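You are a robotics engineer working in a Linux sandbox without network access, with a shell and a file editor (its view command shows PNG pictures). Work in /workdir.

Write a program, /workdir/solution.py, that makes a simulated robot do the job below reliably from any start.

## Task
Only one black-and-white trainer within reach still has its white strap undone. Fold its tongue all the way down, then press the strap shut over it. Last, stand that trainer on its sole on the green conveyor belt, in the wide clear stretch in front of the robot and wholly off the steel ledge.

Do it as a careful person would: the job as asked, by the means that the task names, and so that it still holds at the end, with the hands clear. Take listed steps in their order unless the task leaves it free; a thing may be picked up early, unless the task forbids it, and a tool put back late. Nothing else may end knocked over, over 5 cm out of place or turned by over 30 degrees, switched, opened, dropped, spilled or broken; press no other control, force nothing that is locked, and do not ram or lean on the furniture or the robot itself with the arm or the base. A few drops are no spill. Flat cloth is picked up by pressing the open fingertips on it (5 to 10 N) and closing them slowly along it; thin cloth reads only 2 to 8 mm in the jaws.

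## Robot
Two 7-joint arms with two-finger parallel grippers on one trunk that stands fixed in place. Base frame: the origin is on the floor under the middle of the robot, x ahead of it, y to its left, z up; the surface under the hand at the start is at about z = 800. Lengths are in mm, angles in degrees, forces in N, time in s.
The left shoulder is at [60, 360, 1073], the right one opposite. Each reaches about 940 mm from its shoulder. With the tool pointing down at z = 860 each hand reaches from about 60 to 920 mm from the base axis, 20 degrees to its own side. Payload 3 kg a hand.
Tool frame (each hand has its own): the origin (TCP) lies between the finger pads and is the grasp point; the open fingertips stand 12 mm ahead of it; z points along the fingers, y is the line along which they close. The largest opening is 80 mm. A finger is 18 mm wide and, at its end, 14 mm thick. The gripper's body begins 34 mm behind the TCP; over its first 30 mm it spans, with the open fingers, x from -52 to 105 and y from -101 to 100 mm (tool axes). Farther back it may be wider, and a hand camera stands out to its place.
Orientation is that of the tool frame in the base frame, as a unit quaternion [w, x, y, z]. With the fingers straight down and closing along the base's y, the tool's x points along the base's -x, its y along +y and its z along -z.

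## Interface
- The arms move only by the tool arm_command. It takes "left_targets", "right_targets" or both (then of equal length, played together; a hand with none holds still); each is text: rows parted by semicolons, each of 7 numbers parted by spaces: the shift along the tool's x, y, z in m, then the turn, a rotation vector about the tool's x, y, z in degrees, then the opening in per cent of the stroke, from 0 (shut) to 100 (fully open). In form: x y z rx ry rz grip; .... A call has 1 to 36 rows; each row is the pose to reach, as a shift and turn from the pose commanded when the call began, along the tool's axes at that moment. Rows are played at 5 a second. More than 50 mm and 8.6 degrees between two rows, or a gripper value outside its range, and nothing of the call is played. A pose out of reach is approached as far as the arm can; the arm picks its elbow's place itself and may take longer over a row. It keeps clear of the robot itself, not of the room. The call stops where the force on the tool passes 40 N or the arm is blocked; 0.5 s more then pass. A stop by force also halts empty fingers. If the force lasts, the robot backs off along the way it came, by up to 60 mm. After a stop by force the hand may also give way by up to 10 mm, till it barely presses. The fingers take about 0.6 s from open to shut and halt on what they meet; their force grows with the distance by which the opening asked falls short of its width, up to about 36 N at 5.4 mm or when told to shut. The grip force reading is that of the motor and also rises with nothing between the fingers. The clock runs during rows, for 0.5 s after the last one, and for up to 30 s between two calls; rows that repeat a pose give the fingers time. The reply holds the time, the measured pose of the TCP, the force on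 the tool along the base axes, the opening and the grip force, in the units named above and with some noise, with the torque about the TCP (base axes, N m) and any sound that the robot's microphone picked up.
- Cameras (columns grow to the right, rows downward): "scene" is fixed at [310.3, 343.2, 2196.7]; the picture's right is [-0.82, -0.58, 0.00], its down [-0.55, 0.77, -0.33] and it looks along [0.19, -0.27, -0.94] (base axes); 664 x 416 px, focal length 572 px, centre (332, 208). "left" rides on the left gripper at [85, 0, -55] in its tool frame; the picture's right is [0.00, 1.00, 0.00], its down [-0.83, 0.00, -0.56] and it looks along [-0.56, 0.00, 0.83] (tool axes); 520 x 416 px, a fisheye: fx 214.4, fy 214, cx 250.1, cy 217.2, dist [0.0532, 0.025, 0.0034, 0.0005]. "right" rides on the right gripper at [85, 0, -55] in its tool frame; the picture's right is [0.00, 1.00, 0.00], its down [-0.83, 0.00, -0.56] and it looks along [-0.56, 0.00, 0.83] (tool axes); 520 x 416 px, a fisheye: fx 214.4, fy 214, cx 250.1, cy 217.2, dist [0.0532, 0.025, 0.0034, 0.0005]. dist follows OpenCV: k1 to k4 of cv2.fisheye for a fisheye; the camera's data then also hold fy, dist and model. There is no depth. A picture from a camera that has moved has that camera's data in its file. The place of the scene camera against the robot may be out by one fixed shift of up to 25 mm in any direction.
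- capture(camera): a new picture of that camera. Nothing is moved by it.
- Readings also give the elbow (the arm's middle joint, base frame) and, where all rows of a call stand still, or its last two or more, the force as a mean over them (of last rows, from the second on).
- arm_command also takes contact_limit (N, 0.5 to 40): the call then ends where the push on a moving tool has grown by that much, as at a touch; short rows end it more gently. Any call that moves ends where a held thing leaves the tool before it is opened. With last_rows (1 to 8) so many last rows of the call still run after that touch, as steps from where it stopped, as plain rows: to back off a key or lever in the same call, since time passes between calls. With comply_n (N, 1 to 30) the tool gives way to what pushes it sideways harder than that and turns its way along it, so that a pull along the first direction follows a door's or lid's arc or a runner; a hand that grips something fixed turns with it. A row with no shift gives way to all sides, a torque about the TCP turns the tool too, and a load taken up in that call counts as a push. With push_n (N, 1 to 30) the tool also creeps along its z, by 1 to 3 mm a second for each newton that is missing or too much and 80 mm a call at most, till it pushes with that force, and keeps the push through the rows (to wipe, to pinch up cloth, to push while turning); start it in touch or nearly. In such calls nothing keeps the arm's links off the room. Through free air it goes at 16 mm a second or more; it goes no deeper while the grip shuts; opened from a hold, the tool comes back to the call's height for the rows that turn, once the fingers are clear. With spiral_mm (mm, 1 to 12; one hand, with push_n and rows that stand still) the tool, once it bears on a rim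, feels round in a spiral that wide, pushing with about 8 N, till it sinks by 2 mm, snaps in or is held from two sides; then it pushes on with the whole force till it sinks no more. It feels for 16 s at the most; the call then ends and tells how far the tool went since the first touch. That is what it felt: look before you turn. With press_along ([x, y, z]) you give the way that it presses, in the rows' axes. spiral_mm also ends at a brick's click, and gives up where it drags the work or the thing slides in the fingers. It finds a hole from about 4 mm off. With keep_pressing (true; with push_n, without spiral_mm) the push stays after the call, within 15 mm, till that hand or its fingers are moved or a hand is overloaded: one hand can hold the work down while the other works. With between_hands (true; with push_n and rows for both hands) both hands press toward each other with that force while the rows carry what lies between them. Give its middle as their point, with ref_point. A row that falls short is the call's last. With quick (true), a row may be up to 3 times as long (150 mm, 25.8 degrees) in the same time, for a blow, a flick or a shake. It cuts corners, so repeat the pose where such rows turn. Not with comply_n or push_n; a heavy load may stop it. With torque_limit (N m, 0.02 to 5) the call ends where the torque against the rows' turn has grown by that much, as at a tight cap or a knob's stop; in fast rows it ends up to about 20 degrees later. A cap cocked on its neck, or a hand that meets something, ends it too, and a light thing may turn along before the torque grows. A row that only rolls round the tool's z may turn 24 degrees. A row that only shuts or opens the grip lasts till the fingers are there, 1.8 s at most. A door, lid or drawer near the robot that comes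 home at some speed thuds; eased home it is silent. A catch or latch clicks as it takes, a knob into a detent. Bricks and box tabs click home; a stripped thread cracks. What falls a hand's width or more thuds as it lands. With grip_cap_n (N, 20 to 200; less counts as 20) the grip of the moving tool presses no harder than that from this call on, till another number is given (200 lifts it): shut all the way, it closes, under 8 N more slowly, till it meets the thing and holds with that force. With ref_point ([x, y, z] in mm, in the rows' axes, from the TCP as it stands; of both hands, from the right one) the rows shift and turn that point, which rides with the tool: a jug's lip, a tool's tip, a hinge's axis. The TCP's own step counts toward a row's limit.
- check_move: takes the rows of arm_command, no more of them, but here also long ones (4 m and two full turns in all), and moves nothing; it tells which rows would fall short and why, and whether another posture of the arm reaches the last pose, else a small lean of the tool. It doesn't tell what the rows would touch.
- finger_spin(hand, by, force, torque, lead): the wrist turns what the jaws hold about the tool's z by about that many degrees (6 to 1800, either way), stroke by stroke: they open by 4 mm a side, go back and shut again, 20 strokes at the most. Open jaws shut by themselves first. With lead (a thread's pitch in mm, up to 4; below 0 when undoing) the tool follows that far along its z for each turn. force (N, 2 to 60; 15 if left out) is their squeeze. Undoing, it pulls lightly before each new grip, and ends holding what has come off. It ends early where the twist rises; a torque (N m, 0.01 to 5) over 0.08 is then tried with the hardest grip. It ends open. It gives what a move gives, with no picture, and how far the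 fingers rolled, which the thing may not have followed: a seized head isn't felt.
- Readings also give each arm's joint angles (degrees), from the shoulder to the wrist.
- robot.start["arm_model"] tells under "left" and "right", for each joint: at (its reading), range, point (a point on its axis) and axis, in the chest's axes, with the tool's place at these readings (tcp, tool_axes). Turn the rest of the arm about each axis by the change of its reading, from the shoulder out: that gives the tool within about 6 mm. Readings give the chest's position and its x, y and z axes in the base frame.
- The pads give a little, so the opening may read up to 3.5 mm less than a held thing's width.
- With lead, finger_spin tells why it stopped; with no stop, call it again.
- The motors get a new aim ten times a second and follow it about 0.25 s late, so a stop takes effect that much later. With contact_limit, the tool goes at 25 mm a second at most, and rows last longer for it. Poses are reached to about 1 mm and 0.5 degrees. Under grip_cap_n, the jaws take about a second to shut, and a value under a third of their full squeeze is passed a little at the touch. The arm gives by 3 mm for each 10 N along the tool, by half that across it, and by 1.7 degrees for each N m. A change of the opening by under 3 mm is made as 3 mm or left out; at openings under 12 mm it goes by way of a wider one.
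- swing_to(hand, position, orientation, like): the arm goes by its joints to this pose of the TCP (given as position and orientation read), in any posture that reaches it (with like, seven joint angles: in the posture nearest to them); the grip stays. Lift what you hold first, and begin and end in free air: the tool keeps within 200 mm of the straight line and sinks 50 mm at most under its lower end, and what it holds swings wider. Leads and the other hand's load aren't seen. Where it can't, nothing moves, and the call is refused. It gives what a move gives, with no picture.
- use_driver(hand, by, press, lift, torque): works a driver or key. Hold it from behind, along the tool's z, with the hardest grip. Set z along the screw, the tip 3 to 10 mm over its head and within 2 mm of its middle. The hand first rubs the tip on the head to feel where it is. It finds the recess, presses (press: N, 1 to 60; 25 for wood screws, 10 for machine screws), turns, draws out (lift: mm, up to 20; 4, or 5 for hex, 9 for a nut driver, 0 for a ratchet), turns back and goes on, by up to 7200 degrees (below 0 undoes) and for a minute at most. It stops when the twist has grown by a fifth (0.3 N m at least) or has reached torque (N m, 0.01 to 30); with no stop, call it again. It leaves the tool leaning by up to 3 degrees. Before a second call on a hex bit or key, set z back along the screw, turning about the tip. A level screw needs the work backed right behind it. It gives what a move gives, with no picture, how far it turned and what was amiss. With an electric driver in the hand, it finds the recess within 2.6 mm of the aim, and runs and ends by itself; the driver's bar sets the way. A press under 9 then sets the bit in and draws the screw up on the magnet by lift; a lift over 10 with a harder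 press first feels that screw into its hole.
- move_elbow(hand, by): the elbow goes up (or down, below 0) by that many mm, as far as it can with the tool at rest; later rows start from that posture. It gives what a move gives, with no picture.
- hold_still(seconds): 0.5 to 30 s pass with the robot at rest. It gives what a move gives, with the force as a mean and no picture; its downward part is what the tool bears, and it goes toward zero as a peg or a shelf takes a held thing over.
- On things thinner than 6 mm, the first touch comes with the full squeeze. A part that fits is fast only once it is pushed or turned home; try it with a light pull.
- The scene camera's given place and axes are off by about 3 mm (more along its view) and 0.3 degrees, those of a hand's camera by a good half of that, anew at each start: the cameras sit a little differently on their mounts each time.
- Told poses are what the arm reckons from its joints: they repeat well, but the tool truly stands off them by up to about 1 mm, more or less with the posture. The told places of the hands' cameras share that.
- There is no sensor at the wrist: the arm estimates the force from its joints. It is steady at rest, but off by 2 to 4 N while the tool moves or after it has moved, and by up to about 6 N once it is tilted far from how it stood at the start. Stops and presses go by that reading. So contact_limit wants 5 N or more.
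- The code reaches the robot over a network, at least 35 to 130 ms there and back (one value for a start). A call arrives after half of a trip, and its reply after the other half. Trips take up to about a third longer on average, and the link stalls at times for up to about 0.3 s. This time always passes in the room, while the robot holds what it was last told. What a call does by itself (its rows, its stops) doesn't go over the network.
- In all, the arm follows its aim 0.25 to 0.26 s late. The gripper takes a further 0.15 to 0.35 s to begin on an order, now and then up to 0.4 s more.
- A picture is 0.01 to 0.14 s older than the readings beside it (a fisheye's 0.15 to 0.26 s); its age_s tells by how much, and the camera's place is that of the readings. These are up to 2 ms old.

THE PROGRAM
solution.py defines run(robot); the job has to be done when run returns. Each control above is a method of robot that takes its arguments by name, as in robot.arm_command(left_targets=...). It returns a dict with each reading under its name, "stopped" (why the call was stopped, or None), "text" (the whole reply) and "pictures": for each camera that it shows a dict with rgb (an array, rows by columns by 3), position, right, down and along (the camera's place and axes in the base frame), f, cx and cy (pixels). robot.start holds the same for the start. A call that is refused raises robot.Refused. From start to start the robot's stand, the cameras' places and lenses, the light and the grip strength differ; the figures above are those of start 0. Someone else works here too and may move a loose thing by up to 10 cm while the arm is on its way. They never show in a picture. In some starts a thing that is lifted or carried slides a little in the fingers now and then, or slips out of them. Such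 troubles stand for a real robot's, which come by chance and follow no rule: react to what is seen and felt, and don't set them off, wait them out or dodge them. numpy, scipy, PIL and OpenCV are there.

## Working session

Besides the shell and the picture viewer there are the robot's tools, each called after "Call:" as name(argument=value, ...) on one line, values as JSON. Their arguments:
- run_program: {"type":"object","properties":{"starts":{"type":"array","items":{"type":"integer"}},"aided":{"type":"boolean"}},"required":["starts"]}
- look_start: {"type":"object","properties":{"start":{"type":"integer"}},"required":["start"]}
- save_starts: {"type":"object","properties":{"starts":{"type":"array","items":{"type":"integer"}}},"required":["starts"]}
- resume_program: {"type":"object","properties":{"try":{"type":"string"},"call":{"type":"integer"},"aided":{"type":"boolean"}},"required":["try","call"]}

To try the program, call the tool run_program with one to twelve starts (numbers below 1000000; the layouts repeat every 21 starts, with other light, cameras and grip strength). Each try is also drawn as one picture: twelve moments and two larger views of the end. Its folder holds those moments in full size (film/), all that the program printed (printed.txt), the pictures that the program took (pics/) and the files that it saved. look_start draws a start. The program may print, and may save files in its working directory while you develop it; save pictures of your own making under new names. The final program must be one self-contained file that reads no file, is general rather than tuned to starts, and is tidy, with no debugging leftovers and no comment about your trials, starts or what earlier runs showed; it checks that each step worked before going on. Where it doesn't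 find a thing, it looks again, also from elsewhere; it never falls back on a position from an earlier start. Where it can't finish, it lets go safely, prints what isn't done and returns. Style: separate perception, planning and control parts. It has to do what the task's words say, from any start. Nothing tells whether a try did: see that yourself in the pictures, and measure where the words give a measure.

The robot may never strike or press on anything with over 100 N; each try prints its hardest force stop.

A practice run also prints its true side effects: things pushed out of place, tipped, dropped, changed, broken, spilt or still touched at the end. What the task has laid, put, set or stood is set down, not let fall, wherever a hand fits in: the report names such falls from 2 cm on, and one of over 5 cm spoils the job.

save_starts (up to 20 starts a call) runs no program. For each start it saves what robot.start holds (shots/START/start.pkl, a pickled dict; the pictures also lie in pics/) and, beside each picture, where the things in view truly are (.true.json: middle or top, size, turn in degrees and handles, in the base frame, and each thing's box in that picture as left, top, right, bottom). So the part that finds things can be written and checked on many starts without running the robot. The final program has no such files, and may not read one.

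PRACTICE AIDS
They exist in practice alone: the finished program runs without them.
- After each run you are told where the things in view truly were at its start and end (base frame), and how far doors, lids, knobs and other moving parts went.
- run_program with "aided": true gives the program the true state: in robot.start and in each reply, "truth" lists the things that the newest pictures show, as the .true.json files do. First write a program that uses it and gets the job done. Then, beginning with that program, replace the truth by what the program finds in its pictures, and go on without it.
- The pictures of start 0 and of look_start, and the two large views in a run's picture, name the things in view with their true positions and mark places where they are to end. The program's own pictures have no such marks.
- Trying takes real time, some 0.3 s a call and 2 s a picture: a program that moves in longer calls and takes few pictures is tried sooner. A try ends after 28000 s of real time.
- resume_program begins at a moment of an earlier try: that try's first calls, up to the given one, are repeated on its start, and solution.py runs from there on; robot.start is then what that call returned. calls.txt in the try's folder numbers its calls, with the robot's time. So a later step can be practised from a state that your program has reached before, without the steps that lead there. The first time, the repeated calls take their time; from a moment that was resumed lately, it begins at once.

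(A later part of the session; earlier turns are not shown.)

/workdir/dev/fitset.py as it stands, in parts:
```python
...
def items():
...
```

```bash
cd /workdir; ls . dev; cat dev/build.sh; cat dev/p_head.py dev/p_perc.py
```

```text
.:
dev
pics
runs
shots
solution.py
start0
tmp

dev:
M1.pkl
M2.pkl
base.py
build.sh
data.py
fing.py
fit.py
fit2.py
fitset.py
full.py
geo.py
model.py
model2.py
mont.py
p_bias.py
p_ctrl.py
p_dbg.py
p_head.py
p_model.py
p_perc.py
p_plan.py
perc.py
survey.py
t1.py
t2.py
t3.py
t4.py
t5.py
t6.py
t_belt.py
t_cal.py
t_refine.py
t_scene.py
t_scene2.py
cd /workdir/dev; cat p_head.py p_perc.py > perc.py; cat p_head.py p_perc.py p_plan.py p_ctrl.py > full.py; cat full.py "$@" > ../solution.py; python -m py_compile ../solution.py; rm -rf ../__pycache__
"""Fold a trainer's tongue, press its strap shut, and stand the trainer on the conveyor belt.

Lengths are in mm, angles in degrees, forces in N.  A trainer's own frame has its origin on the surface
under its middle, u toward the toe, v from the strap's root toward its free end, and z up.
"""
from dataclasses import dataclass, replace
from functools import lru_cache

import cv2
import numpy as np
from scipy import ndimage
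from scipy.spatial.transform import Rotation

X, Y, Z = np.eye(3)
SURFACE = 800.0  # height of the ledge and the belt


def turn(axis, degrees):
    """The rotation matrix of a turn about a unit axis."""
    return Rotation.from_rotvec(np.radians(degrees) * axis).as_matrix()


def wrap(degrees):
    return (degrees + 180) % 360 - 180


# ----------------------------------------------------------------------------------------------------------
# The trainer's shape: outlines (u, v, z) of its light and dark patches, with the tongue and the strap shut
# ----------------------------------------------------------------------------------------------------------

def mirrored(*half):
    half = np.array(half, float)
    return np.vstack([half * [1, -1, 1], half[::-1]])


STRAP_LINE = np.array([(2, -39, 61), (2, -37, 73), (2, -25, 90), (3, -13, 91), (3, 6, 92),
                       (3, 29, 88), (2, 39, 71), (4, 44, 52), (7, 45, 36)], float)
STRAP_HALF_WIDTH = np.array([12.0, 0, -2])
STRAP_ROOT, STRAP_KNEE = np.array([2.0, -38.5, 62]), np.array([2.0, 8, 91])
STRAP_KNEE_SHARE = 0.8  # the strap's end unbends by this share of the strap's own angle
TONGUE_ROOT = np.array([30.0, 0, 68])
TONGUE_UP, STRAP_UP = 35.0, 60.0  # angles of an undone trainer

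OUTLINES = {
    "sole": mirrored((-112, 12, 12), (-100, 29, 12), (-62, 39, 12), (-28, 39, 12),
                     (20, 41, 12), (60, 42, 15), (95, 30, 20), (117, 7, 28)),
    "upper": mirrored((-115, 4, 101), (-102, 18, 96), (-63, 32, 75), (-30, 32, 88),
                      (19, 30, 72), (60, 19, 54), (104, 20, 41), (112, 5, 37)),
    "inner heel": [(-97, -21, 91), (-99, -24, 47), (-75, -33, 41), (-46, -36, 45), (-45, -31, 79), (-59, -29, 74)],
    "outer heel": [(-101, 21, 89), (-60, 29, 69), (-31, 34, 83), (-33, 32, 59), (-74, 30, 61), (-102, 21, 55)],
    "inner panel": [(12, -35, 62), (16, -39, 40), (51, -38, 47), (41, -34, 55)],
    "outer panel": [(11, 38, 57), (34, 36, 51), (37, 38, 42), (13, 39, 36)],
    "toe panel": [(46, 27, 58), (60, 19, 58), (69, 6, 57), (69, -6, 58), (61, -19, 59), (51, -25, 58),
                  (67, -25, 54), (86, -23, 51), (104, -14, 46), (109, -5, 43), (106, 6, 45), (95, 15, 47),
                  (71, 24, 50)],
    "laces": mirrored((19, 21, 68), (51, 8, 63)),
    "mouth": mirrored((-96, 4, 86), (-91, 11, 90), (-75, 15, 84), (-49, 20, 80), (-29, 24, 87),
                      (-3, 23, 77), (24, 15, 66)),
    "insole": mirrored((-100, 8, 27), (-89, 26, 29), (-73, 28, 25), (-28, 25, 22), (22, 30, 28), (90, 9, 23)),
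    "size label": mirrored((-70, 4, 25), (-64, 10, 25), (-56, 10, 25), (-50, 4, 25)),
    "tongue": mirrored((-36, 3, 102), (-33, 19, 94), (-27, 29, 81), (-2, 19, 80), (24, 18, 67), (27, 3, 75)),
    "tongue face": mirrored((-31, 2, 104), (-29, 16, 97), (-24, 26, 85), (2, 24, 78), (10, 19, 75), (10, 4, 80)),
    "tongue tab": mirrored((-23, 6, 100), (10, 4, 80)),
    "strap rear": STRAP_LINE - STRAP_HALF_WIDTH,
    "strap front": STRAP_LINE + STRAP_HALF_WIDTH,
}
PARTS = {name: slice(end - len(OUTLINES[name]), end)
         for name, end in zip(OUTLINES, np.cumsum([len(outline) for outline in OUTLINES.values()]))}
WHITE, PALE, LINING, GREY, BLACK, SHADE = 255, 205, 146, 96, 88, 15


@lru_cache(maxsize=None)
def shape(tongue, strap):
    """All outline points with the tongue and the strap raised by these angles."""
    def swing(part, pivot, axis, degrees):
        part[:] = (part - pivot) @ turn(axis, degrees).T + pivot

    points = np.vstack(list(OUTLINES.values())).astype(float)
    for name in ("tongue", "tongue face", "tongue tab"):
        swing(points[PARTS[name]], TONGUE_ROOT, Y, tongue)
    for name in ("strap rear", "strap front"):
        swing(points[PARTS[name]][5:], STRAP_KNEE, X, STRAP_KNEE_SHARE * strap)
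        swing(points[PARTS[name]], STRAP_ROOT, X, strap)
    return points


@dataclass(frozen=True)
class Trainer:
    """A trainer standing on its sole, and how well it matched the picture that it was found in."""
    x: float = 0.0
    y: float = 0.0
    heading: float = 0.0
    foot: int = 1  # 1 for a left trainer, -1 for a right one
    tongue: float = 0.0
    strap: float = 0.0
    match: float = 0.0

    @property
    def axes(self):
        """Rows: u, v and z in the base frame."""
        c, s = np.cos(np.radians(self.heading)), np.sin(np.radians(self.heading))
        return np.array([[c, s, 0], [-s * self.foot, c * self.foot, 0], [0, 0, 1]])

    def at(self, points):
        return np.asarray(points, float) @ self.axes + (self.x, self.y, SURFACE)

    def moved(self, u=0.0, v=0.0, heading=0.0, tongue=0.0, strap=0.0):
        x, y, _ = self.at((u, v, 0))
        return replace(self, x=x, y=y, heading=wrap(self.heading + heading),
                       tongue=min(max(self.tongue + tongue, 0), 50), strap=min(max(self.strap + strap, 0), 80))

    def offset_from(self, other):
        """How far the heel or the toe, whichever is more, lies from the other one's."""
        ends = [(-100, 0, 0), (100, 0, 0)]
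        return np.linalg.norm(self.at(ends) - other.at(ends), axis=1).max()


# ----------------------------------------------------------------------------------------------------------
# Perception
# ----------------------------------------------------------------------------------------------------------

CLOSE_MATCH, FAR_MATCH, GLIMPSE_MATCH = 0.82, 0.7, 0.55  # least matches from right above, afar and aside
MIN_CONTRAST = 0.6  # keeps plain surfaces from correlating with the drawing
FINGER_SLOPE = 0.23  # a hand camera sees its own fingers below this slope
LENS_RADIUS = 250  # px, of a fisheye's image circle
PAD_ANGLE, PAD_DISTANCE = 0.39, 95.0  # where a hand camera sees the shut finger pads (radians down, mm)


def project(picture, points):
    """The pixels of points in the base frame, and whether the camera has the room in view there."""
    rays = points - np.asarray(picture["position"])
    x, y, z = (rays @ np.asarray(picture[axis]) for axis in ("right", "down", "along"))
    if picture.get("model") == "fisheye":
        radius = np.hypot(x, y) + 1e-9
        angle = np.arctan2(radius, z)
        gain = angle * np.polyval([*picture["dist"][::-1], 1], angle ** 2) / radius
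        seen = (y < FINGER_SLOPE * z) & (picture["f"] * gain * radius < LENS_RADIUS)
    else:
        gain, seen = 1 / np.maximum(z, 1), z > 1
    column = picture["cx"] + picture["f"] * gain * x
    row = picture["cy"] + picture.get("fy", picture["f"]) * gain * y
    height, width = picture["rgb"].shape[:2]
    seen &= (column > 0) & (column < width - 1) & (row > 0) & (row < height - 1)
    return column.astype(np.float32), row.astype(np.float32), seen


class Sight:
    """A picture resampled on a plane in the room, so that straight edges are straight."""

    def __init__(self, picture, centre, along, normal, span, cell):
        self.eye = np.asarray(picture["position"], float)
        along = along - normal * (normal @ along)
        along = along / np.linalg.norm(along)
        self.axes = np.array([along, np.cross(along, normal), normal])
        self.cell = cell
        self.middle = np.array(span) // (2 * cell)
        columns, rows = np.meshgrid(*(np.arange(-half, half + 1) * cell for half in self.middle))
        self.points = centre + columns[..., None] * self.axes[0] + rows[..., None] * self.axes[1]
        self.eye_offset = self.axes @ (self.eye - centre)
        column, row, self.seen = project(picture, self.points)
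        self.rgb = cv2.remap(np.ascontiguousarray(picture["rgb"]), column, row, cv2.INTER_LINEAR)
        self.tone = np.sqrt(self.rgb[..., 0].astype(np.float32))  # in red, pink is light and the belt dark

    @classmethod
    def level(cls, picture, centre, height, span, cell):
        return cls(picture, np.array([*centre, SURFACE + height]), X, Z, span, cell)

    @classmethod
    def facing(cls, picture, trainer):
        centre = trainer.at((0, 0, 65))
        ray = np.asarray(picture["position"]) - centre
        distance = np.linalg.norm(ray)
        cell = max(0.8, 0.5 * distance / picture["f"])
        return cls(picture, centre, trainer.axes[0], ray / distance, (340, 220), cell)

    def cells(self, points):
        rays = (points - self.eye) @ self.axes.T
        flat = self.eye_offset[:2] + rays[:, :2] * self.eye_offset[2] / np.maximum(-rays[:, 2:], 10)
        return flat / self.cell + self.middle


def draw(sight, trainer):
    """The tones that the trainer would show in this sight, and 0 around it."""
    points = shape(trainer.tongue, trainer.strap)
    corners = np.round(sight.cells(trainer.at(points)) * 16).astype(np.int32)
    part = {name: corners[rows] for name, rows in PARTS.items()}
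    drawing = np.zeros(sight.tone.shape, np.uint8)

    def fill(outline, tone, canvas=drawing):
        return cv2.fillPoly(canvas, [outline], tone, shift=4)

    def faces_camera(outline):
        return cv2.contourArea(outline, True) * trainer.foot < 0

    for i in range(len(part["sole"]) // 2 - 1):
        section = [i, i + 1, -2 - i, -1 - i]
        fill(cv2.convexHull(np.vstack([part["sole"][section], part["upper"][section]])), WHITE)
    for name in ("inner heel", "outer heel", "inner panel", "outer panel", "toe panel", "laces"):
        if faces_camera(part[name]):
            fill(part[name], PALE if name == "laces" else BLACK)
    inside = fill(part["size label"], GREY, fill(part["insole"], SHADE, np.full_like(drawing, LINING)))
    cv2.copyTo(inside, fill(part["mouth"], 1, np.zeros_like(drawing)), drawing)
    if faces_camera(part["tongue face"]):
        for name, tone in (("tongue", WHITE), ("tongue face", BLACK), ("tongue tab", PALE)):
            fill(part[name], tone)
    else:
        fill(part["tongue"], PALE)
    rear, front, heights = part["strap rear"], part["strap front"], points[PARTS["strap rear"], 2]
    for i in range(len(rear) - 1):
        piece = np.array([rear[i], front[i], front[i + 1], rear[i + 1]])
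        if faces_camera(piece) or heights[i:i + 2].min() > 80:
            fill(piece, WHITE)
    return drawing


def compare(sight, trainer):
    """The trainer with its match set: the correlation of its drawing with the picture."""
    drawing = draw(sight, trainer)
    mask = ((drawing > 0) & sight.seen).view(np.uint8)
    if cv2.countNonZero(mask) < 0.4 * cv2.countNonZero(drawing) + 1:
        return replace(trainer, match=0.0)
    drawn_mean, drawn_spread = (value.item() for value in cv2.meanStdDev(drawing, mask=mask))
    seen_mean, seen_spread = (value.item() for value in cv2.meanStdDev(sight.tone, mask=mask))
    covariance = cv2.mean(drawing * sight.tone, mask)[0] - drawn_mean * seen_mean
    return replace(trainer, match=covariance / ((drawn_spread + 1e-6) * np.hypot(seen_spread, MIN_CONTRAST)))


def best_of(trainers):
    return max(trainers, key=lambda trainer: trainer.match)


def climb(sight, trainer, steps, hinges=True):
    """Improve the match by ever smaller changes of the pose and, with hinges, of the tongue and the strap."""
    changes = [("u", 1), ("v", 1), ("heading", 0.7)] + [("tongue", 2), ("strap", 2)] * hinges
    trainer = compare(sight, trainer)
    for step in steps:
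        for _ in range(8):
            before = trainer
            for name, size in changes:
                trainer = best_of([trainer] + [compare(sight, trainer.moved(**{name: sign * size * step}))
                                               for sign in (1, -1)])
            if trainer is before:
                break
    return trainer


def refine(picture, guess):
    """The trainer that fits the picture best near a guess, whatever its tongue and strap are doing."""
    sight = Sight.facing(picture, guess)
    trainer = best_of(climb(sight, replace(guess, tongue=tongue, strap=strap), (8, 4, 2), hinges=False)
                      for tongue in (0, TONGUE_UP) for strap in (0, STRAP_UP))
    sight = Sight.facing(picture, trainer)
    trainer = best_of(compare(sight, replace(trainer, tongue=tongue, strap=strap))
                      for tongue in np.linspace(0, TONGUE_UP, 4) for strap in np.linspace(0, STRAP_UP, 5))
    return climb(sight, trainer, (2, 1, 0.5, 0.25))


def still_in_place(picture, trainer):
    """Whether a close picture, which may show only part of the trainer, has it where it is expected."""
    seen = climb(Sight.facing(picture, trainer), trainer, (4, 2, 1), hinges=False)
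    return seen.match > GLIMPSE_MATCH and seen.offset_from(trainer) < 9


def search(picture, centre, span, kinds):
    """The trainers like these in an area of the picture, at any heading, the best match first."""
    sight = Sight.level(picture, centre, 60, span, 3.5)
    tone = cv2.GaussianBlur((sight.tone - sight.tone.mean()) * sight.seen, (0, 0), 0.9)
    poses = [replace(kind, x=centre[0], y=centre[1], heading=heading)
             for kind in kinds for heading in range(-180, 180, 5)]
    scores = []
    for pose in poses:
        drawing = draw(sight, pose)
        left, top, width, height = cv2.boundingRect(drawing)
        column, row = sight.middle.astype(int)
        reach = max(column - left, left + width - column, row - top, top + height - row)
        drawing = cv2.getRectSubPix(drawing, (2 * reach + 1,) * 2, (float(column), float(row)))
        mask = (drawing > 0).astype(np.float32) / cv2.countNonZero(drawing)
        pattern = (drawing - drawing[drawing > 0].mean()) * mask / drawing[drawing > 0].std()
        mean, square, product = (cv2.filter2D(image, -1, kernel, borderType=cv2.BORDER_CONSTANT)
                                 for image, kernel in ((tone, mask), (tone ** 2, mask), (tone, pattern)))
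        scores.append(product / np.sqrt(square - mean ** 2 + MIN_CONTRAST ** 2))
    score, which = np.max(scores, axis=0), np.argmax(scores, axis=0)
    peaks = np.argwhere(score == ndimage.maximum_filter(score, 17))
    peaks = sorted(map(tuple, peaks), key=lambda peak: -score[peak])[:8]
    found = (refine(picture, replace(poses[which[peak]], x=sight.points[peak][0], y=sight.points[peak][1]))
             for peak in peaks)
    return sorted((trainer for trainer in found if trainer.match > FAR_MATCH), key=lambda trainer: -trainer.match)


def belt_clearance(picture, trainer):
    """Places (x, y) in front of the robot, and the radius of bare belt around each if the trainer were gone."""
    sight = Sight.level(picture, (750, 0), 0, (900, 1100), 4.0)
    red, green, blue = cv2.split(cv2.GaussianBlur(sight.rgb.astype(np.float32), (0, 0), 0.8))
    belt = (green > 1.3 * red + 4) & (green > 0.85 * blue) & sight.seen
    hidden = ndimage.binary_dilation(draw(sight, trainer), iterations=4)
    belt = belt[tuple(ndimage.distance_transform_edt(hidden, return_distances=False, return_indices=True))]
    belt = belt.view(np.uint8)
    for operation, cells in ((cv2.MORPH_OPEN, 3), (cv2.MORPH_CLOSE, 11)):  # drop specks, bridge lamp reflections
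        belt = cv2.morphologyEx(belt, operation, cv2.getStructuringElement(cv2.MORPH_ELLIPSE, (cells, cells)))
    return sight.points[..., :2], ndimage.distance_transform_edt(np.pad(belt, 1))[1:-1, 1:-1] * sight.cell


def mount_offset(picture):
    """How far a hand camera sits to the right of its told place, from the symmetry of the shut finger pads."""
    tone = np.sqrt(picture["rgb"].mean(axis=2)).astype(np.float32)
    pad_row = picture["cy"] + PAD_ANGLE * picture["fy"]

    def symmetry(shift):
        edges = np.diff(cv2.getRectSubPix(tone, (61, 24), (picture["cx"] + shift, pad_row)))
        return -(edges * edges[:, ::-1]).sum() / ((edges ** 2).sum() + 1e-6)

    shift = max(np.arange(-14, 14.1, 0.25), key=symmetry)
    return -shift * PAD_DISTANCE / picture["f"] if symmetry(shift) > 0.5 else 0.0
```

```bash
cd /workdir; cat dev/p_plan.py dev/p_ctrl.py
```

```text
# ----------------------------------------------------------------------------------------------------------
# Planning
# ----------------------------------------------------------------------------------------------------------

DOWN = np.diag([-1.0, 1.0, -1.0])  # fingers straight down, closing along y
FINGERTIP = 12.0  # ahead of the TCP
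SHOULDERS = {"left": np.array([60.0, 360.0]), "right": np.array([60.0, -360.0])}
REACH = 790.0  # from the shoulder, level, with the fingers down
GRIP_U, GRIP_Z = -26.0, 72.0  # over the centre of mass and just behind the strap, where the jaws fit
GRIP_WIDTHS = (62.0, 78.0)
STRAP_TOPS = (86.0, 101.0)  # heights at which a fingertip meets a strap that is shut
CARRY_LIFT = 15.0
MIN_CLEARANCE = 165.0  # bare belt around the middle of the trainer


@dataclass(frozen=True)
class Pose:
    """A pose of the TCP; the columns of axes are the tool's x, y and z."""
    position: np.ndarray
    axes: np.ndarray

    def shifted(self, shift):
        return Pose(self.position + shift, self.axes)


def nearest_side(point):
    return min(SHOULDERS, key=lambda side: np.linalg.norm(point[:2] - SHOULDERS[side]))


def within_reach(trainer):
    middle = np.array([trainer.x, trainer.y])
    return np.linalg.norm(middle - SHOULDERS[nearest_side(middle)]) < REACH


def rest_pose(side):
    return Pose(np.array([400.0, SHOULDERS[side][1] * 4 / 3, SURFACE + 350]), DOWN)


def wide_view(x, y):
    """High up, with the camera taking in some 250 mm on every side of a place."""
    return Pose(np.array([x - 50, y, SURFACE + 390]), DOWN)


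def astride(trainer, u, z):
    """Fingers down, on both sides of the trainer, with the camera toward the heel."""
    return Pose(trainer.at((u, 0, z)), turn(Z, trainer.heading) @ DOWN)


def close_view(trainer):
    return astride(trainer, -20, 230)


def fingertip_poses(trainer, lean, points):
    """Poses that put the shut fingertips at these points, the hand lengthwise and leaning toward -v."""
    axes = turn(Z, trainer.heading) @ turn(X, trainer.foot * lean) @ turn(Z, trainer.foot * 90) @ DOWN
    return [Pose(trainer.at(point) - FINGERTIP * axes[:, 2], axes) for point in points]


def tongue_stroke(trainer):
    """Way points in free air, then the stroke: along the tongue's arc, leaning away from the open strap."""
    arc = [(TONGUE_ROOT[0] + 13.5 - 56 * np.cos(angle), 10, TONGUE_ROOT[2] + 56 * np.sin(angle))
           for angle in np.radians([75, 62, 52, 42, 35])]
    return (fingertip_poses(trainer, -25, [(45, 45, 200), (45, 10, 124)]),
            fingertip_poses(trainer, -25, arc + [(arc[-1][0], 10, 91)]))


def strap_stroke(trainer):
    """Way points in free air, then the stroke: along the strap's arc, and down on it."""
    u, root_v, root_z = STRAP_ROOT
    arc = [(u, root_v - 9 + 50 * np.cos(angle), root_z + 50 * np.sin(angle))
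           for angle in np.radians([100, 85, 70, 58, 48])]
    return (fingertip_poses(trainer, 15, [(u, -80, 210), (u, -72, 112)]),
            fingertip_poses(trainer, 15, arc + [(u, -10, 84)]))


def choose_spot(places, clearance, trainer):
    """The trainer as it is to stand, toe away from the robot, on the roomiest belt in reach; else None."""
    grips = places + (GRIP_U, 0)
    distance = np.min([np.linalg.norm(grips - shoulder, axis=-1) for shoulder in SHOULDERS.values()], axis=0)
    clearance = np.where(distance < REACH, clearance, 0)
    if clearance.max() < MIN_CLEARANCE:
        return None
    x, y = places[np.unravel_index(clearance.argmax(), clearance.shape)]
    return replace(trainer, x=x, y=y, heading=0.0)


def carry_stages(trainer, spot):
    """Grip poses from the trainer to its spot, just clear of the surface and at most 110 mm apart."""
    count = int(np.hypot(spot.x - trainer.x, spot.y - trainer.y) // 110) + 1
    stages = zip(np.linspace(trainer.x, spot.x, count + 1), np.linspace(trainer.y, spot.y, count + 1),
                 np.linspace(trainer.heading, spot.heading, count + 1))
    return [astride(replace(trainer, x=x, y=y, heading=heading), GRIP_U, GRIP_Z + CARRY_LIFT)
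            for x, y, heading in stages]


def under_grip(trainer, pose):
    """Where the trainer stands if it is let go at this grip pose."""
    toe = -pose.axes[:, 0]
    x, y, _ = pose.position - GRIP_U * toe
    return replace(trainer, x=x, y=y, heading=np.degrees(np.arctan2(toe[1], toe[0])))


# ----------------------------------------------------------------------------------------------------------
# Control
# ----------------------------------------------------------------------------------------------------------

OPEN, SHUT = 100.0, 0.0
MAX_ROWS, MAX_ROW_TURN = 36, 7.5
TONGUE_DOWN, STRAP_SHUT = 5.0, 15.0  # largest angles, as seen, that count as done
ATTEMPTS = 6


class Stuck(Exception):
    """The job can't be taken any further."""


class Arm:
    """One arm with its gripper and its camera."""

    def __init__(self, robot, side):
        self.robot, self.side = robot, side
        self.grip = OPEN
        self.camera_offset = 0.0
        self.read(robot.start)

    def read(self, reply):
        w, x, y, z = reply[f"{self.side}_orientation"]
        self.pose = Pose(np.array(reply[f"{self.side}_position"], float),
                         Rotation.from_quat([x, y, z, w]).as_matrix())
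        self.opening = reply[f"{self.side}_opening"]

    def rows(self, poses, step):
        """Short steps through the poses, and one more at the end for the arm to settle."""
        rows, last = [], self.pose
        for pose in poses:
            shift = pose.position - last.position
            spin = Rotation.from_matrix(last.axes.T @ pose.axes).as_rotvec()
            count = int(max(np.linalg.norm(shift) / step, np.degrees(np.linalg.norm(spin)) / MAX_ROW_TURN)) + 1
            rows += [Pose(last.position + share * shift, last.axes @ Rotation.from_rotvec(share * spin).as_matrix())
                     for share in np.arange(1, count + 1) / count]
            last = pose
        return rows + [last]

    def row_text(self, pose):
        shift = self.pose.axes.T @ (pose.position - self.pose.position) / 1000
        spin = Rotation.from_matrix(self.pose.axes.T @ pose.axes).as_rotvec(degrees=True)
        return " ".join(f"{value:.5f}" for value in (*shift, *spin, self.grip))

    def move(self, *poses, step=40.0, touch=None):
        """Go through the poses, with touch only till it meets that force.  True if nothing stopped it."""
        rows = self.rows(poses, step)
        options = {"contact_limit": touch} if touch else {}
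        while rows:
            text = "; ".join(map(self.row_text, rows[:MAX_ROWS]))
            reply = self.robot.arm_command(**{f"{self.side}_targets": text}, **options)
            self.read(reply)
            if reply["stopped"] or np.linalg.norm(self.pose.position - rows[:MAX_ROWS][-1].position) > 10:
                return False
            rows = rows[MAX_ROWS:]
        return True

    def set_grip(self, grip):
        if grip != self.grip:
            self.grip = grip
            self.move(*[self.pose] * 4)

    def rise(self):
        """Draw the fingers back along themselves till they are above any trainer."""
        missing = SURFACE + 205 - self.pose.position[2]
        if missing > 0:
            self.move(self.pose.shifted(self.pose.axes[:, 2] * missing / self.pose.axes[2, 2]), step=20)

    def rest(self):
        self.rise()
        if np.linalg.norm(self.pose.position - rest_pose(self.side).position) > 10:
            self.move(rest_pose(self.side))

    def look(self):
        picture = dict(self.robot.capture(camera=self.side)["pictures"][self.side])
        picture["position"] = np.asarray(picture["position"]) + self.camera_offset * np.asarray(picture["right"])
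        return picture

    def calibrate(self):
        self.set_grip(SHUT)
        self.camera_offset = mount_offset(self.look())


class Job:
    """The steps of the job; each looks before it acts and checks its result."""

    def __init__(self, robot):
        self.robot = robot
        self.arms = {side: Arm(robot, side) for side in SHOULDERS}
        self.arm = self.arms["left"]
        self.trainer = None

    # Looking

    def use_arm_near(self, point):
        arm = self.arms[nearest_side(np.asarray(point))]
        if arm is not self.arm:
            self.arm.rest()
        self.arm = arm

    def scene_picture(self):
        self.arm.rest()
        return self.robot.capture(camera="scene")["pictures"]["scene"]

    def picture_from(self, pose):
        self.arm.rise()
        self.arm.move(pose)
        return self.arm.look()

    def look_closely(self, guess):
        """The trainer near a guess as seen from right above it, or None."""
        for _ in range(3):
            seen = refine(self.picture_from(close_view(guess)), guess)
            if seen.match < CLOSE_MATCH:
                return None
            if seen.offset_from(guess) < 20:
                return seen
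            guess = seen
        return None

    def sightings(self, places, kinds):
        """Trainers seen from high above each place, or by the scene camera where the place is None."""
        for place in places:
            if place is None:
                yield from search(self.scene_picture(), (600, 0), (800, 1500), kinds)
            else:
                self.use_arm_near(place)
                yield from search(self.picture_from(wide_view(*place)), place, (600, 600), kinds)

    def locate(self):
        """Look at the trainer anew, and around for it if it has been moved."""
        last = self.trainer
        self.trainer = self.look_closely(last)
        if self.trainer:
            return
        for seen in self.sightings([(last.x, last.y), None, (last.x, last.y + 90), (last.x, last.y - 90)], [last]):
            if np.hypot(seen.x - last.x, seen.y - last.y) < 160:
                self.trainer = self.look_closely(seen)
                if self.trainer:
                    return
        raise Stuck("the trainer is no longer to be seen standing on its sole")

    # Acting

    def approach(self, poses):
        """Go from pose to pose as long as the trainer is seen to stay where it was."""
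        return all(self.arm.move(pose, touch=10 if index else None)
                   and still_in_place(self.arm.look(), self.trainer) for index, pose in enumerate(poses))

    def stroke(self, plan):
        """Push with the shut fingertips.  The height at which they met a firm stop, or None."""
        self.use_arm_near(self.trainer.at((0, 0, 0)))
        self.arm.set_grip(SHUT)
        way, stroke = plan(self.trainer)
        height = None
        if self.approach(way) and not self.arm.move(*stroke, step=4, touch=12):
            height = self.arm.pose.position[2] + FINGERTIP * self.arm.pose.axes[2, 2] - SURFACE
        self.locate()
        return height

    def grasp(self):
        self.arm.set_grip(OPEN)
        if not (self.approach([astride(self.trainer, GRIP_U, 140)])
                and self.arm.move(astride(self.trainer, GRIP_U, GRIP_Z), step=5, touch=8)):
            return False
        self.arm.set_grip(SHUT)
        return GRIP_WIDTHS[0] < self.arm.opening < GRIP_WIDTHS[1]

    def carry(self, spot):
        """Carry the held trainer toward its spot, and set it down there or as soon as it slips."""
        width = self.arm.opening
        try:
            for pose in carry_stages(self.trainer, spot):
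                if not self.arm.move(pose, step=12) or abs(self.arm.opening - width) > 1.2:
                    break
        finally:
            if self.arm.opening > GRIP_WIDTHS[0]:
                depth = self.arm.pose.position[2] - (SURFACE + GRIP_Z - 5)
                self.arm.move(self.arm.pose.shifted(-depth * Z), step=3, touch=6)
            self.trainer = under_grip(self.trainer, self.arm.pose)

    # The steps

    def find_trainer(self):
        for arm in self.arms.values():
            arm.rest()
            arm.calibrate()
        undone = [Trainer(foot=foot, tongue=TONGUE_UP, strap=STRAP_UP) for foot in (1, -1)]
        for seen in self.sightings([None, (520, 0), (520, 300), (520, -300), (750, 200), (750, -200), None], undone):
            if seen.strap > STRAP_SHUT and within_reach(seen):
                self.use_arm_near(seen.at((0, 0, 0)))
                self.trainer = self.look_closely(seen)
                if self.trainer and self.trainer.strap > STRAP_SHUT:
                    return
        raise Stuck("no trainer with its strap undone is to be seen within reach")

    def fold_tongue(self):
        for _ in range(ATTEMPTS):
            self.stroke(tongue_stroke)
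            if self.trainer.tongue < TONGUE_DOWN:
                return
        raise Stuck("the tongue doesn't go down")

    def shut_strap(self):
        for _ in range(ATTEMPTS):
            height = self.stroke(strap_stroke)
            if height and STRAP_TOPS[0] < height < STRAP_TOPS[1] and self.trainer.strap < STRAP_SHUT:
                return
        raise Stuck("the strap doesn't shut")

    def find_spot(self):
        for place in ((740, 0), (700, 120), (700, -120), None):
            picture = self.picture_from(wide_view(*place)) if place else self.scene_picture()
            spot = choose_spot(*belt_clearance(picture, self.trainer), self.trainer)
            if spot:
                return spot
        raise Stuck("no clear stretch of the belt is to be seen within reach")

    def stand_on_belt(self):
        spot = self.find_spot()
        self.use_arm_near(spot.at((0, 0, 0)))
        self.locate()
        for _ in range(2 * ATTEMPTS):
            self.use_arm_near(spot.at((0, 0, 0)))
            if self.grasp():
                self.carry(spot)
            self.arm.set_grip(OPEN)
            self.locate()
            if self.trainer.offset_from(spot) < 25:
                return
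        raise Stuck("the trainer can't be carried to the belt")

    def check_fastening(self):
        if self.trainer.tongue > 2 * TONGUE_DOWN or self.trainer.strap > STRAP_SHUT:
            raise Stuck("the tongue or the strap has come up again")

    def clear_hands(self):
        if self.arm.grip == SHUT and self.arm.opening > 10:
            self.arm.set_grip(OPEN)
        self.arm.rest()


def run(robot):
    job = Job(robot)
    steps = [("find the undone trainer", job.find_trainer),
             ("fold its tongue down", job.fold_tongue),
             ("press its strap shut", job.shut_strap),
             ("stand it on the belt", job.stand_on_belt),
             ("leave it fastened", job.check_fastening)]
    try:
        while steps:
            steps[0][1]()
            steps.pop(0)
        print("Done: the trainer stands fastened on the belt.")
    except (Stuck, robot.Refused) as reason:
        print(f"Stopped: {reason}. Not done: {', '.join(name for name, _ in steps)}.")
    job.clear_hands()
```

```bash
cd /workdir; cat dev/p_dbg.py dev/p_bias.py
```

```text
# ---- development logging
import pickle
_REC=[]; _LAST=[{}]
def _wrap():
    mv=Arm.move; lk=Arm.look; rd=Arm.read
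    def read(s,r): rd(s,r); s.r=r
    def move(s,*p,**k):
        ok=mv(s,*p,**k); r=s.r
        if not ok or VERBOSE: print(f"  t={r['clock']:.0f} {s.side[0]} {np.round(s.pose.position).astype(int)} err={np.round(s.pose.position-p[-1].position,1)} F={r[s.side+'_contact_force']} o={s.opening}",(r['stopped'] or '')[:50])
        return ok
    def look(s):
        p=lk(s); _REC.append(dict(pic=p,truth=_LAST[0].get('truth'),t=s.r.get('clock'))); return p
    Arm.read,Arm.move,Arm.look=read,move,look
    f=lambda t:f"({t.x:.1f},{t.y:.1f},{t.heading:.1f}) t{t.tongue:.0f} s{t.strap:.0f} m{t.match:.2f}"
    def tru(t):
        T=[x for x in (_REC[-1]['truth'] or []) if x['name']=='medium black-and-white left trainer' and np.hypot(x['centre'][0]-t.x,x['centre'][1]-t.y)<150]
        if not T: return ''
        c=T[0]['centre']; a=[x['now'] for x in _REC[-1]['truth'] if 'now' in x and 'collar' not in x['name'] and np.hypot(x['centre'][0]-c[0],x['centre'][1]-c[1])<55]
        return f"err {np.round(t.axes[:2,:2]@(np.array([t.x,t.y])-c[:2]),1)} {t.heading-T[0]['yaw']-90:.1f} {a}"
    lc=Job.look_closely
    def look_closely(s,g):
        t=lc(s,g); print(f"{s.arm.r['clock']:.0f} {s.arm.side[0]} see",t and f(t),t and tru(t)); _REC[-1]['seen']=t and t.__dict__; return t
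    Job.look_closely=look_closely
    global still_in_place,choose_spot,run
    sp=still_in_place
    def still_in_place(p,t):
        s=climb(Sight.facing(p,t),t,(4,2,1),hinges=False); ok=sp(p,t); _REC[-1]['glimpse']=t.__dict__
        if VERBOSE or not ok: print(f'  glimpse m{s.match:.2f} off {s.offset_from(t):.1f}',ok)
        return ok
    cs=choose_spot
    def choose_spot(pl,cl,t):
        s=cs(pl,cl,t); print('spot',s and (s.x,s.y),round(cl.max())); _REC[-1]['belt']=t.__dict__; return s
    r0=run
    def run(robot):
        cap=robot.capture
        class W:
            def __getattr__(s,n): return getattr(robot,n)
            def capture(s,**k):
                r=cap(**k); _LAST[0]=r
                if k['camera']=='scene': _REC.append(dict(pic=r['pictures']['scene'],truth=r.get('truth')))
                return r
        try: r0(W())
        finally: pickle.dump(_REC,open('rec.pkl','wb'))
VERBOSE=False
_wrap()

_B={558.6: (6, 0), 604.3: (-6, 0), 545.4: (0, 6), 487.2: (0, -6), 480.6: (4, 4), 534.5: (-4, 4), 618.5: (4, -4), 552.2: (-4, -4)}
_lc=Job.look_closely
def _biased(s,g):
    t=_lc(s,g)
    if t is None: return t
    x0=s.robot.start['left_position'][0]; b=_B[min(_B,key=lambda k:abs(k-x0))]
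    if not hasattr(s,'said'): s.said=1; print('BIAS',b)
    T=[x for x in _REC[-1]['truth'] if x['name']=='medium black-and-white left trainer' and np.hypot(x['centre'][0]-t.x,x['centre'][1]-t.y)<50][0]
    return replace(t,x=T['centre'][0],y=T['centre'][1]).moved(*b)
Job.look_closely=_biased
still_in_place=lambda p,t:True
ATTEMPTS=2
```

```bash
cd /workdir; ls runs | tail -20; ls runs/*15* | head -40; tail -12 runs/*015*15/calls.txt 2>/dev/null | cut -c1-200
```

```text
010_start1
011_start19
011_start2
011_start3
011_start4
011_start5
011_start6
011_start7
011_start8
012_start0
013_start2
014_start2
015_start10
015_start11
015_start12
015_start13
015_start14
015_start15
015_start16
015_start9
runs/015_start10:
calls.txt
film
film.png
pics
printed.txt
rec.pkl
solution.py

runs/015_start11:
calls.txt
film
film.png
pics
printed.txt
rec.pkl
solution.py

runs/015_start12:
calls.txt
film
film.png
pics
printed.txt
rec.pkl
solution.py

runs/015_start13:
calls.txt
film
film.png
pics
printed.txt
rec.pkl
solution.py

runs/015_start14:
calls.txt
film
film.png
52 97.2 s arm_command
53 99.2 s arm_command
54 100.3 s arm_command
55 102.9 s arm_command
56 105.5 s arm_command
57 108.0 s arm_command
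58 110.2 s arm_command
59 112.1 s arm_command
60 114.3 s arm_command
61 115.4 s arm_command
62 115.5 s capture
63 116.7 s arm_command
```

```bash
cd /workdir; tail -5 runs/015_start15/printed.txt; cat > solution.py <<'E'
import numpy as np
def run(robot):
    s=robot.start
    print({k:v for k,v in s.items() if k.startswith('left')}, s.get('text'))
    r=robot.hold_still(seconds=0.5)
    print(r['text'])
E
```

```text
92 l see (498.9,-9.4,-25.0) t0 s0 m0.94 err [-1.8 -1.2] 0.0 [-0.0, -0.0, -0.0]
  t=110 l [772  29 872] err=[-0.2  0.3  5.2] F=[-1.1, -0.8, 1.6] o=72.4 stopped in row 8 (left hand): the force on the too
115 l see (792.3,26.9,0.6) t0 s0 m0.93 err [-1.8 -1. ] -0.4 [-0.0, -0.0, -0.0]
Done: the trainer stands fastened on the belt.
  t=117 l [ 766   42 1034] err=[ 366.3 -437.6 -116.1] F=[-0.4, -1.0, -0.2] o=79.9 
```

Call:
resume_program(try="015_start15", call=63)

```text
start 15: the program ran to its end; ended at 118 s after 1 calls; force stops 0; side effects: none; picture: runs/016_start15/film.png
truly, at the start (base frame, mm): shoe tongue middle [510.0, -11.0, 898.0], turned to 35.0 degrees (shut 0.0, open 75.0); hook-and-loop strap middle [484.0, -52.0, 891.0], turned to 60.0 degrees (shut 0.0, open 88.0); medium black-and-white left trainer middle [502.0, -8.0, 853.0], turned -115.0 degrees; conveyor belt top [850.0, 30.0, 800.0], turned -90.0 degrees; outer side of the collar middle [662.0, 276.0, 874.0], turned to -0.0 degrees (shut 0.0, open 28.0); shoe tongue middle [691.0, 307.0, 882.0], turned to -0.0 degrees (shut 0.0, open 75.0); strap end middle [701.0, 276.0, 873.0], turned to -0.0 degrees (shut 0.0, open 70.0); hook-and-loop strap middle [698.0, 326.0, 887.0], turned to -0.0 degrees (shut 0.0, open 88.0); inner side of the collar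 middle [657.0, 334.0, 874.0], turned to -0.0 degrees (shut 0.0, open 28.0); inner side of the collar middle [649.0, 364.0, 874.0], turned to -0.0 degrees (shut 0.0, open 28.0); hook-and-loop strap middle [687.0, 380.0, 887.0], turned to -0.0 degrees (shut 0.0, open 88.0); medium shoe form middle [478.0, 210.0, 855.0], turned -67.0 degrees; shoe tongue middle [677.0, 397.0, 882.0], turned to -0.0 degrees (shut 0.0, open 75.0); medium shoe form middle [478.0, 210.0, 848.0], turned -67.0 degrees; medium shoe form middle [478.0, 210.0, 841.0], turned -67.0 degrees; outer side of the collar middle [692.0, -285.0, 872.0], turned to -0.0 degrees (shut 0.0, open 28.0)
truly, at the end (base frame, mm): shoe tongue middle [790.0, 29.0, 880.0], turned to -0.0 degrees (shut 0.0, open 75.0); hook-and-loop strap middle [798.0, 11.0, 885.0], turned to -0.0 degrees (shut 0.0, open 88.0); medium black-and-white left trainer middle [794.0, 28.0, 853.0], turned -89.0 degrees; conveyor belt top [850.0, 30.0, 800.0], turned -90.0 degrees; outer side of the collar middle [759.0, 56.0, 872.0], turned to -0.0 degrees (shut 0.0, open 28.0); strap end middle [797.0, 60.0, 871.0], turned to -0.0 degrees (shut 0.0, open 70.0); inner side of the collar middle [761.0, 0.0, 872.0], turned to -0.0 degrees (shut 0.0, open 28.0); large shoe form middle [481.0, -447.0, 883.0], turned -94.0 degrees; large shoe form middle [481.0, -447.0, 875.0], turned -94.0 degrees; strap end middle [701.0, 276.0, 873.0], turned to -0.0 degrees (shut 0.0, open 70.0); large shoe form middle [481.0, -447.0, 867.0], turned -94.0 degrees; large shoe form middle [481.0, -447.0, 860.0], turned -94.0 degrees; outer side of the collar middle [662.0, 276.0, 874.0], turned to -0.0 degrees (shut 0.0, open 28.0); large shoe form middle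 [481.0, -447.0, 852.0], turned -94.0 degrees; shoe tongue middle [691.0, 307.0, 882.0], turned to -0.0 degrees (shut 0.0, open 75.0); large shoe form middle [481.0, -447.0, 844.0], turned -94.0 degrees
truly, parts that move: shoe tongue turns from 0 (shut) to 75 (open) degrees: 35 at the start, 35 to 35 on the way, 35 at the end; hook-and-loop strap turns from 0 (shut) to 88 (open) degrees: 60 at the start, 60 to 60 on the way, 60 at the end; outer side of the collar turns from 0 (shut) to 28 (open) degrees: -0 at the start, -0 to -0 on the way, -0 at the end; shoe tongue turns from 0 (shut) to 75 (open) degrees: -0 at the start, -0 to -0 on the way, -0 at the end; strap end turns from 0 (shut) to 70 (open) degrees: -0 at the start, -0 to 48 on the way, -0 at the end; hook-and-loop strap turns from 0 (shut) to 88 (open) degrees: -0 at the start, -0 to -0 on the way, -0 at the end; inner side of the collar turns from 0 (shut) to 28 (open) degrees: -0 at the start, -0 to -0 on the way, -0 at the end; inner side of the collar turns from 0 (shut) to 28 (open) degrees: -0 at the start, -0 to -0 on the way, -0 at the end
{'left_position': [766.3, 42.4, 1033.9], 'left_orientation': [0.0, -0.002, 1.0, 0.001], 'left_contact_force': [-0.4, -1.0, -0.2], 'left_torque': [0.12, -0.16, -0.03], 'left_opening': 79.9, 'left_grasp_force': 0.0, 'left_joint angles': [24.0, 73.3, 4.5, 5.4, -4.4, 101.4, 24.5], 'left_elbow': [355.9, 222.0, 1084.8], 'left hand out of reach, approached as far as the arm can': 'row 1 (row 1: joint 4 at its end (1 is at the shoulder); short by 21.0 mm and 0.0 degrees)', "left joints allow a turn about the tool's z of": [230.0, -90.0]} clock: 116.7
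left_position: [766.3, 42.4, 1033.9]
left_orientation: [0.0, -0.002, 1.0, 0.001]
left_contact_force: [-0.4, -1.0, -0.2]
left_torque: [0.12, -0.16, -0.03]
left_opening: 79.9
left_grasp_force: 0.0
left_joint angles: [24.0, 73.3, 4.5, 5.4, -4.4, 101.4, 24.5]
left_elbow: [355.9, 222.0, 1084.8]
left hand out of reach, approached as far as the arm can: row 1 (row 1: joint 4 at its end (1 is at the shoulder); short by 21.0 mm and 0.0 degrees)
right_position: [400.7, -480.3, 1150.3]
right_orientation: [0.0, 0.0, 1.0, -0.002]
right_contact_force: [0.2, -0.4, -0.5]
right_torque: [0.19, 0.07, 0.02]
right_opening: 0.0
right_grasp_force: 19.1
right_joint angles: [-13.8, -36.2, -4.5, 141.0, -2.9, 75.0, -16.7]
right_elbow: [-58.1, -338.0, 1377.2]
left joints allow a turn about the tool's z of: [230.0, -90.0]
chest position: [0.1, 0.3, 1072.9]
chest axes: [[1.0, 0.0, 0.0], [0.0, 1.0, 0.0], [0.0, 0.0, 1.0]]
clock: 117.7
left_position: [766.4, 42.6, 1033.6]
left_orientation: [-0.001, -0.002, 1.0, 0.001]
left_contact_force: [-0.1, -1.2, -0.3]
left_mean force: [-0.11, -1.17, -0.31]
left_torque: [0.12, -0.14, -0.06]
left_opening: 79.9
left_grasp_force: 0.1
left_joint angles: [24.0, 73.3, 4.5, 5.4, -4.4, 101.4, 24.6]
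left_elbow: [355.9, 222.0, 1084.8]
right_position: [400.8, -480.2, 1150.3]
right_orientation: [0.0, 0.0, 1.0, -0.002]
right_contact_force: [0.3, -0.4, -0.4]
right_mean force: [0.27, -0.46, -0.47]
right_torque: [0.19, 0.07, 0.02]
right_opening: 0.0
right_grasp_force: 19.5
right_joint angles: [-13.8, -36.2, -4.5, 141.0, -2.9, 75.0, -16.7]
right_elbow: [-58.1, -338.0, 1377.2]
chest position: [0.1, 0.3, 1072.9]
chest axes: [[1.0, 0.0, 0.0], [0.0, 1.0, 0.0], [0.0, 0.0, 1.0]]
```

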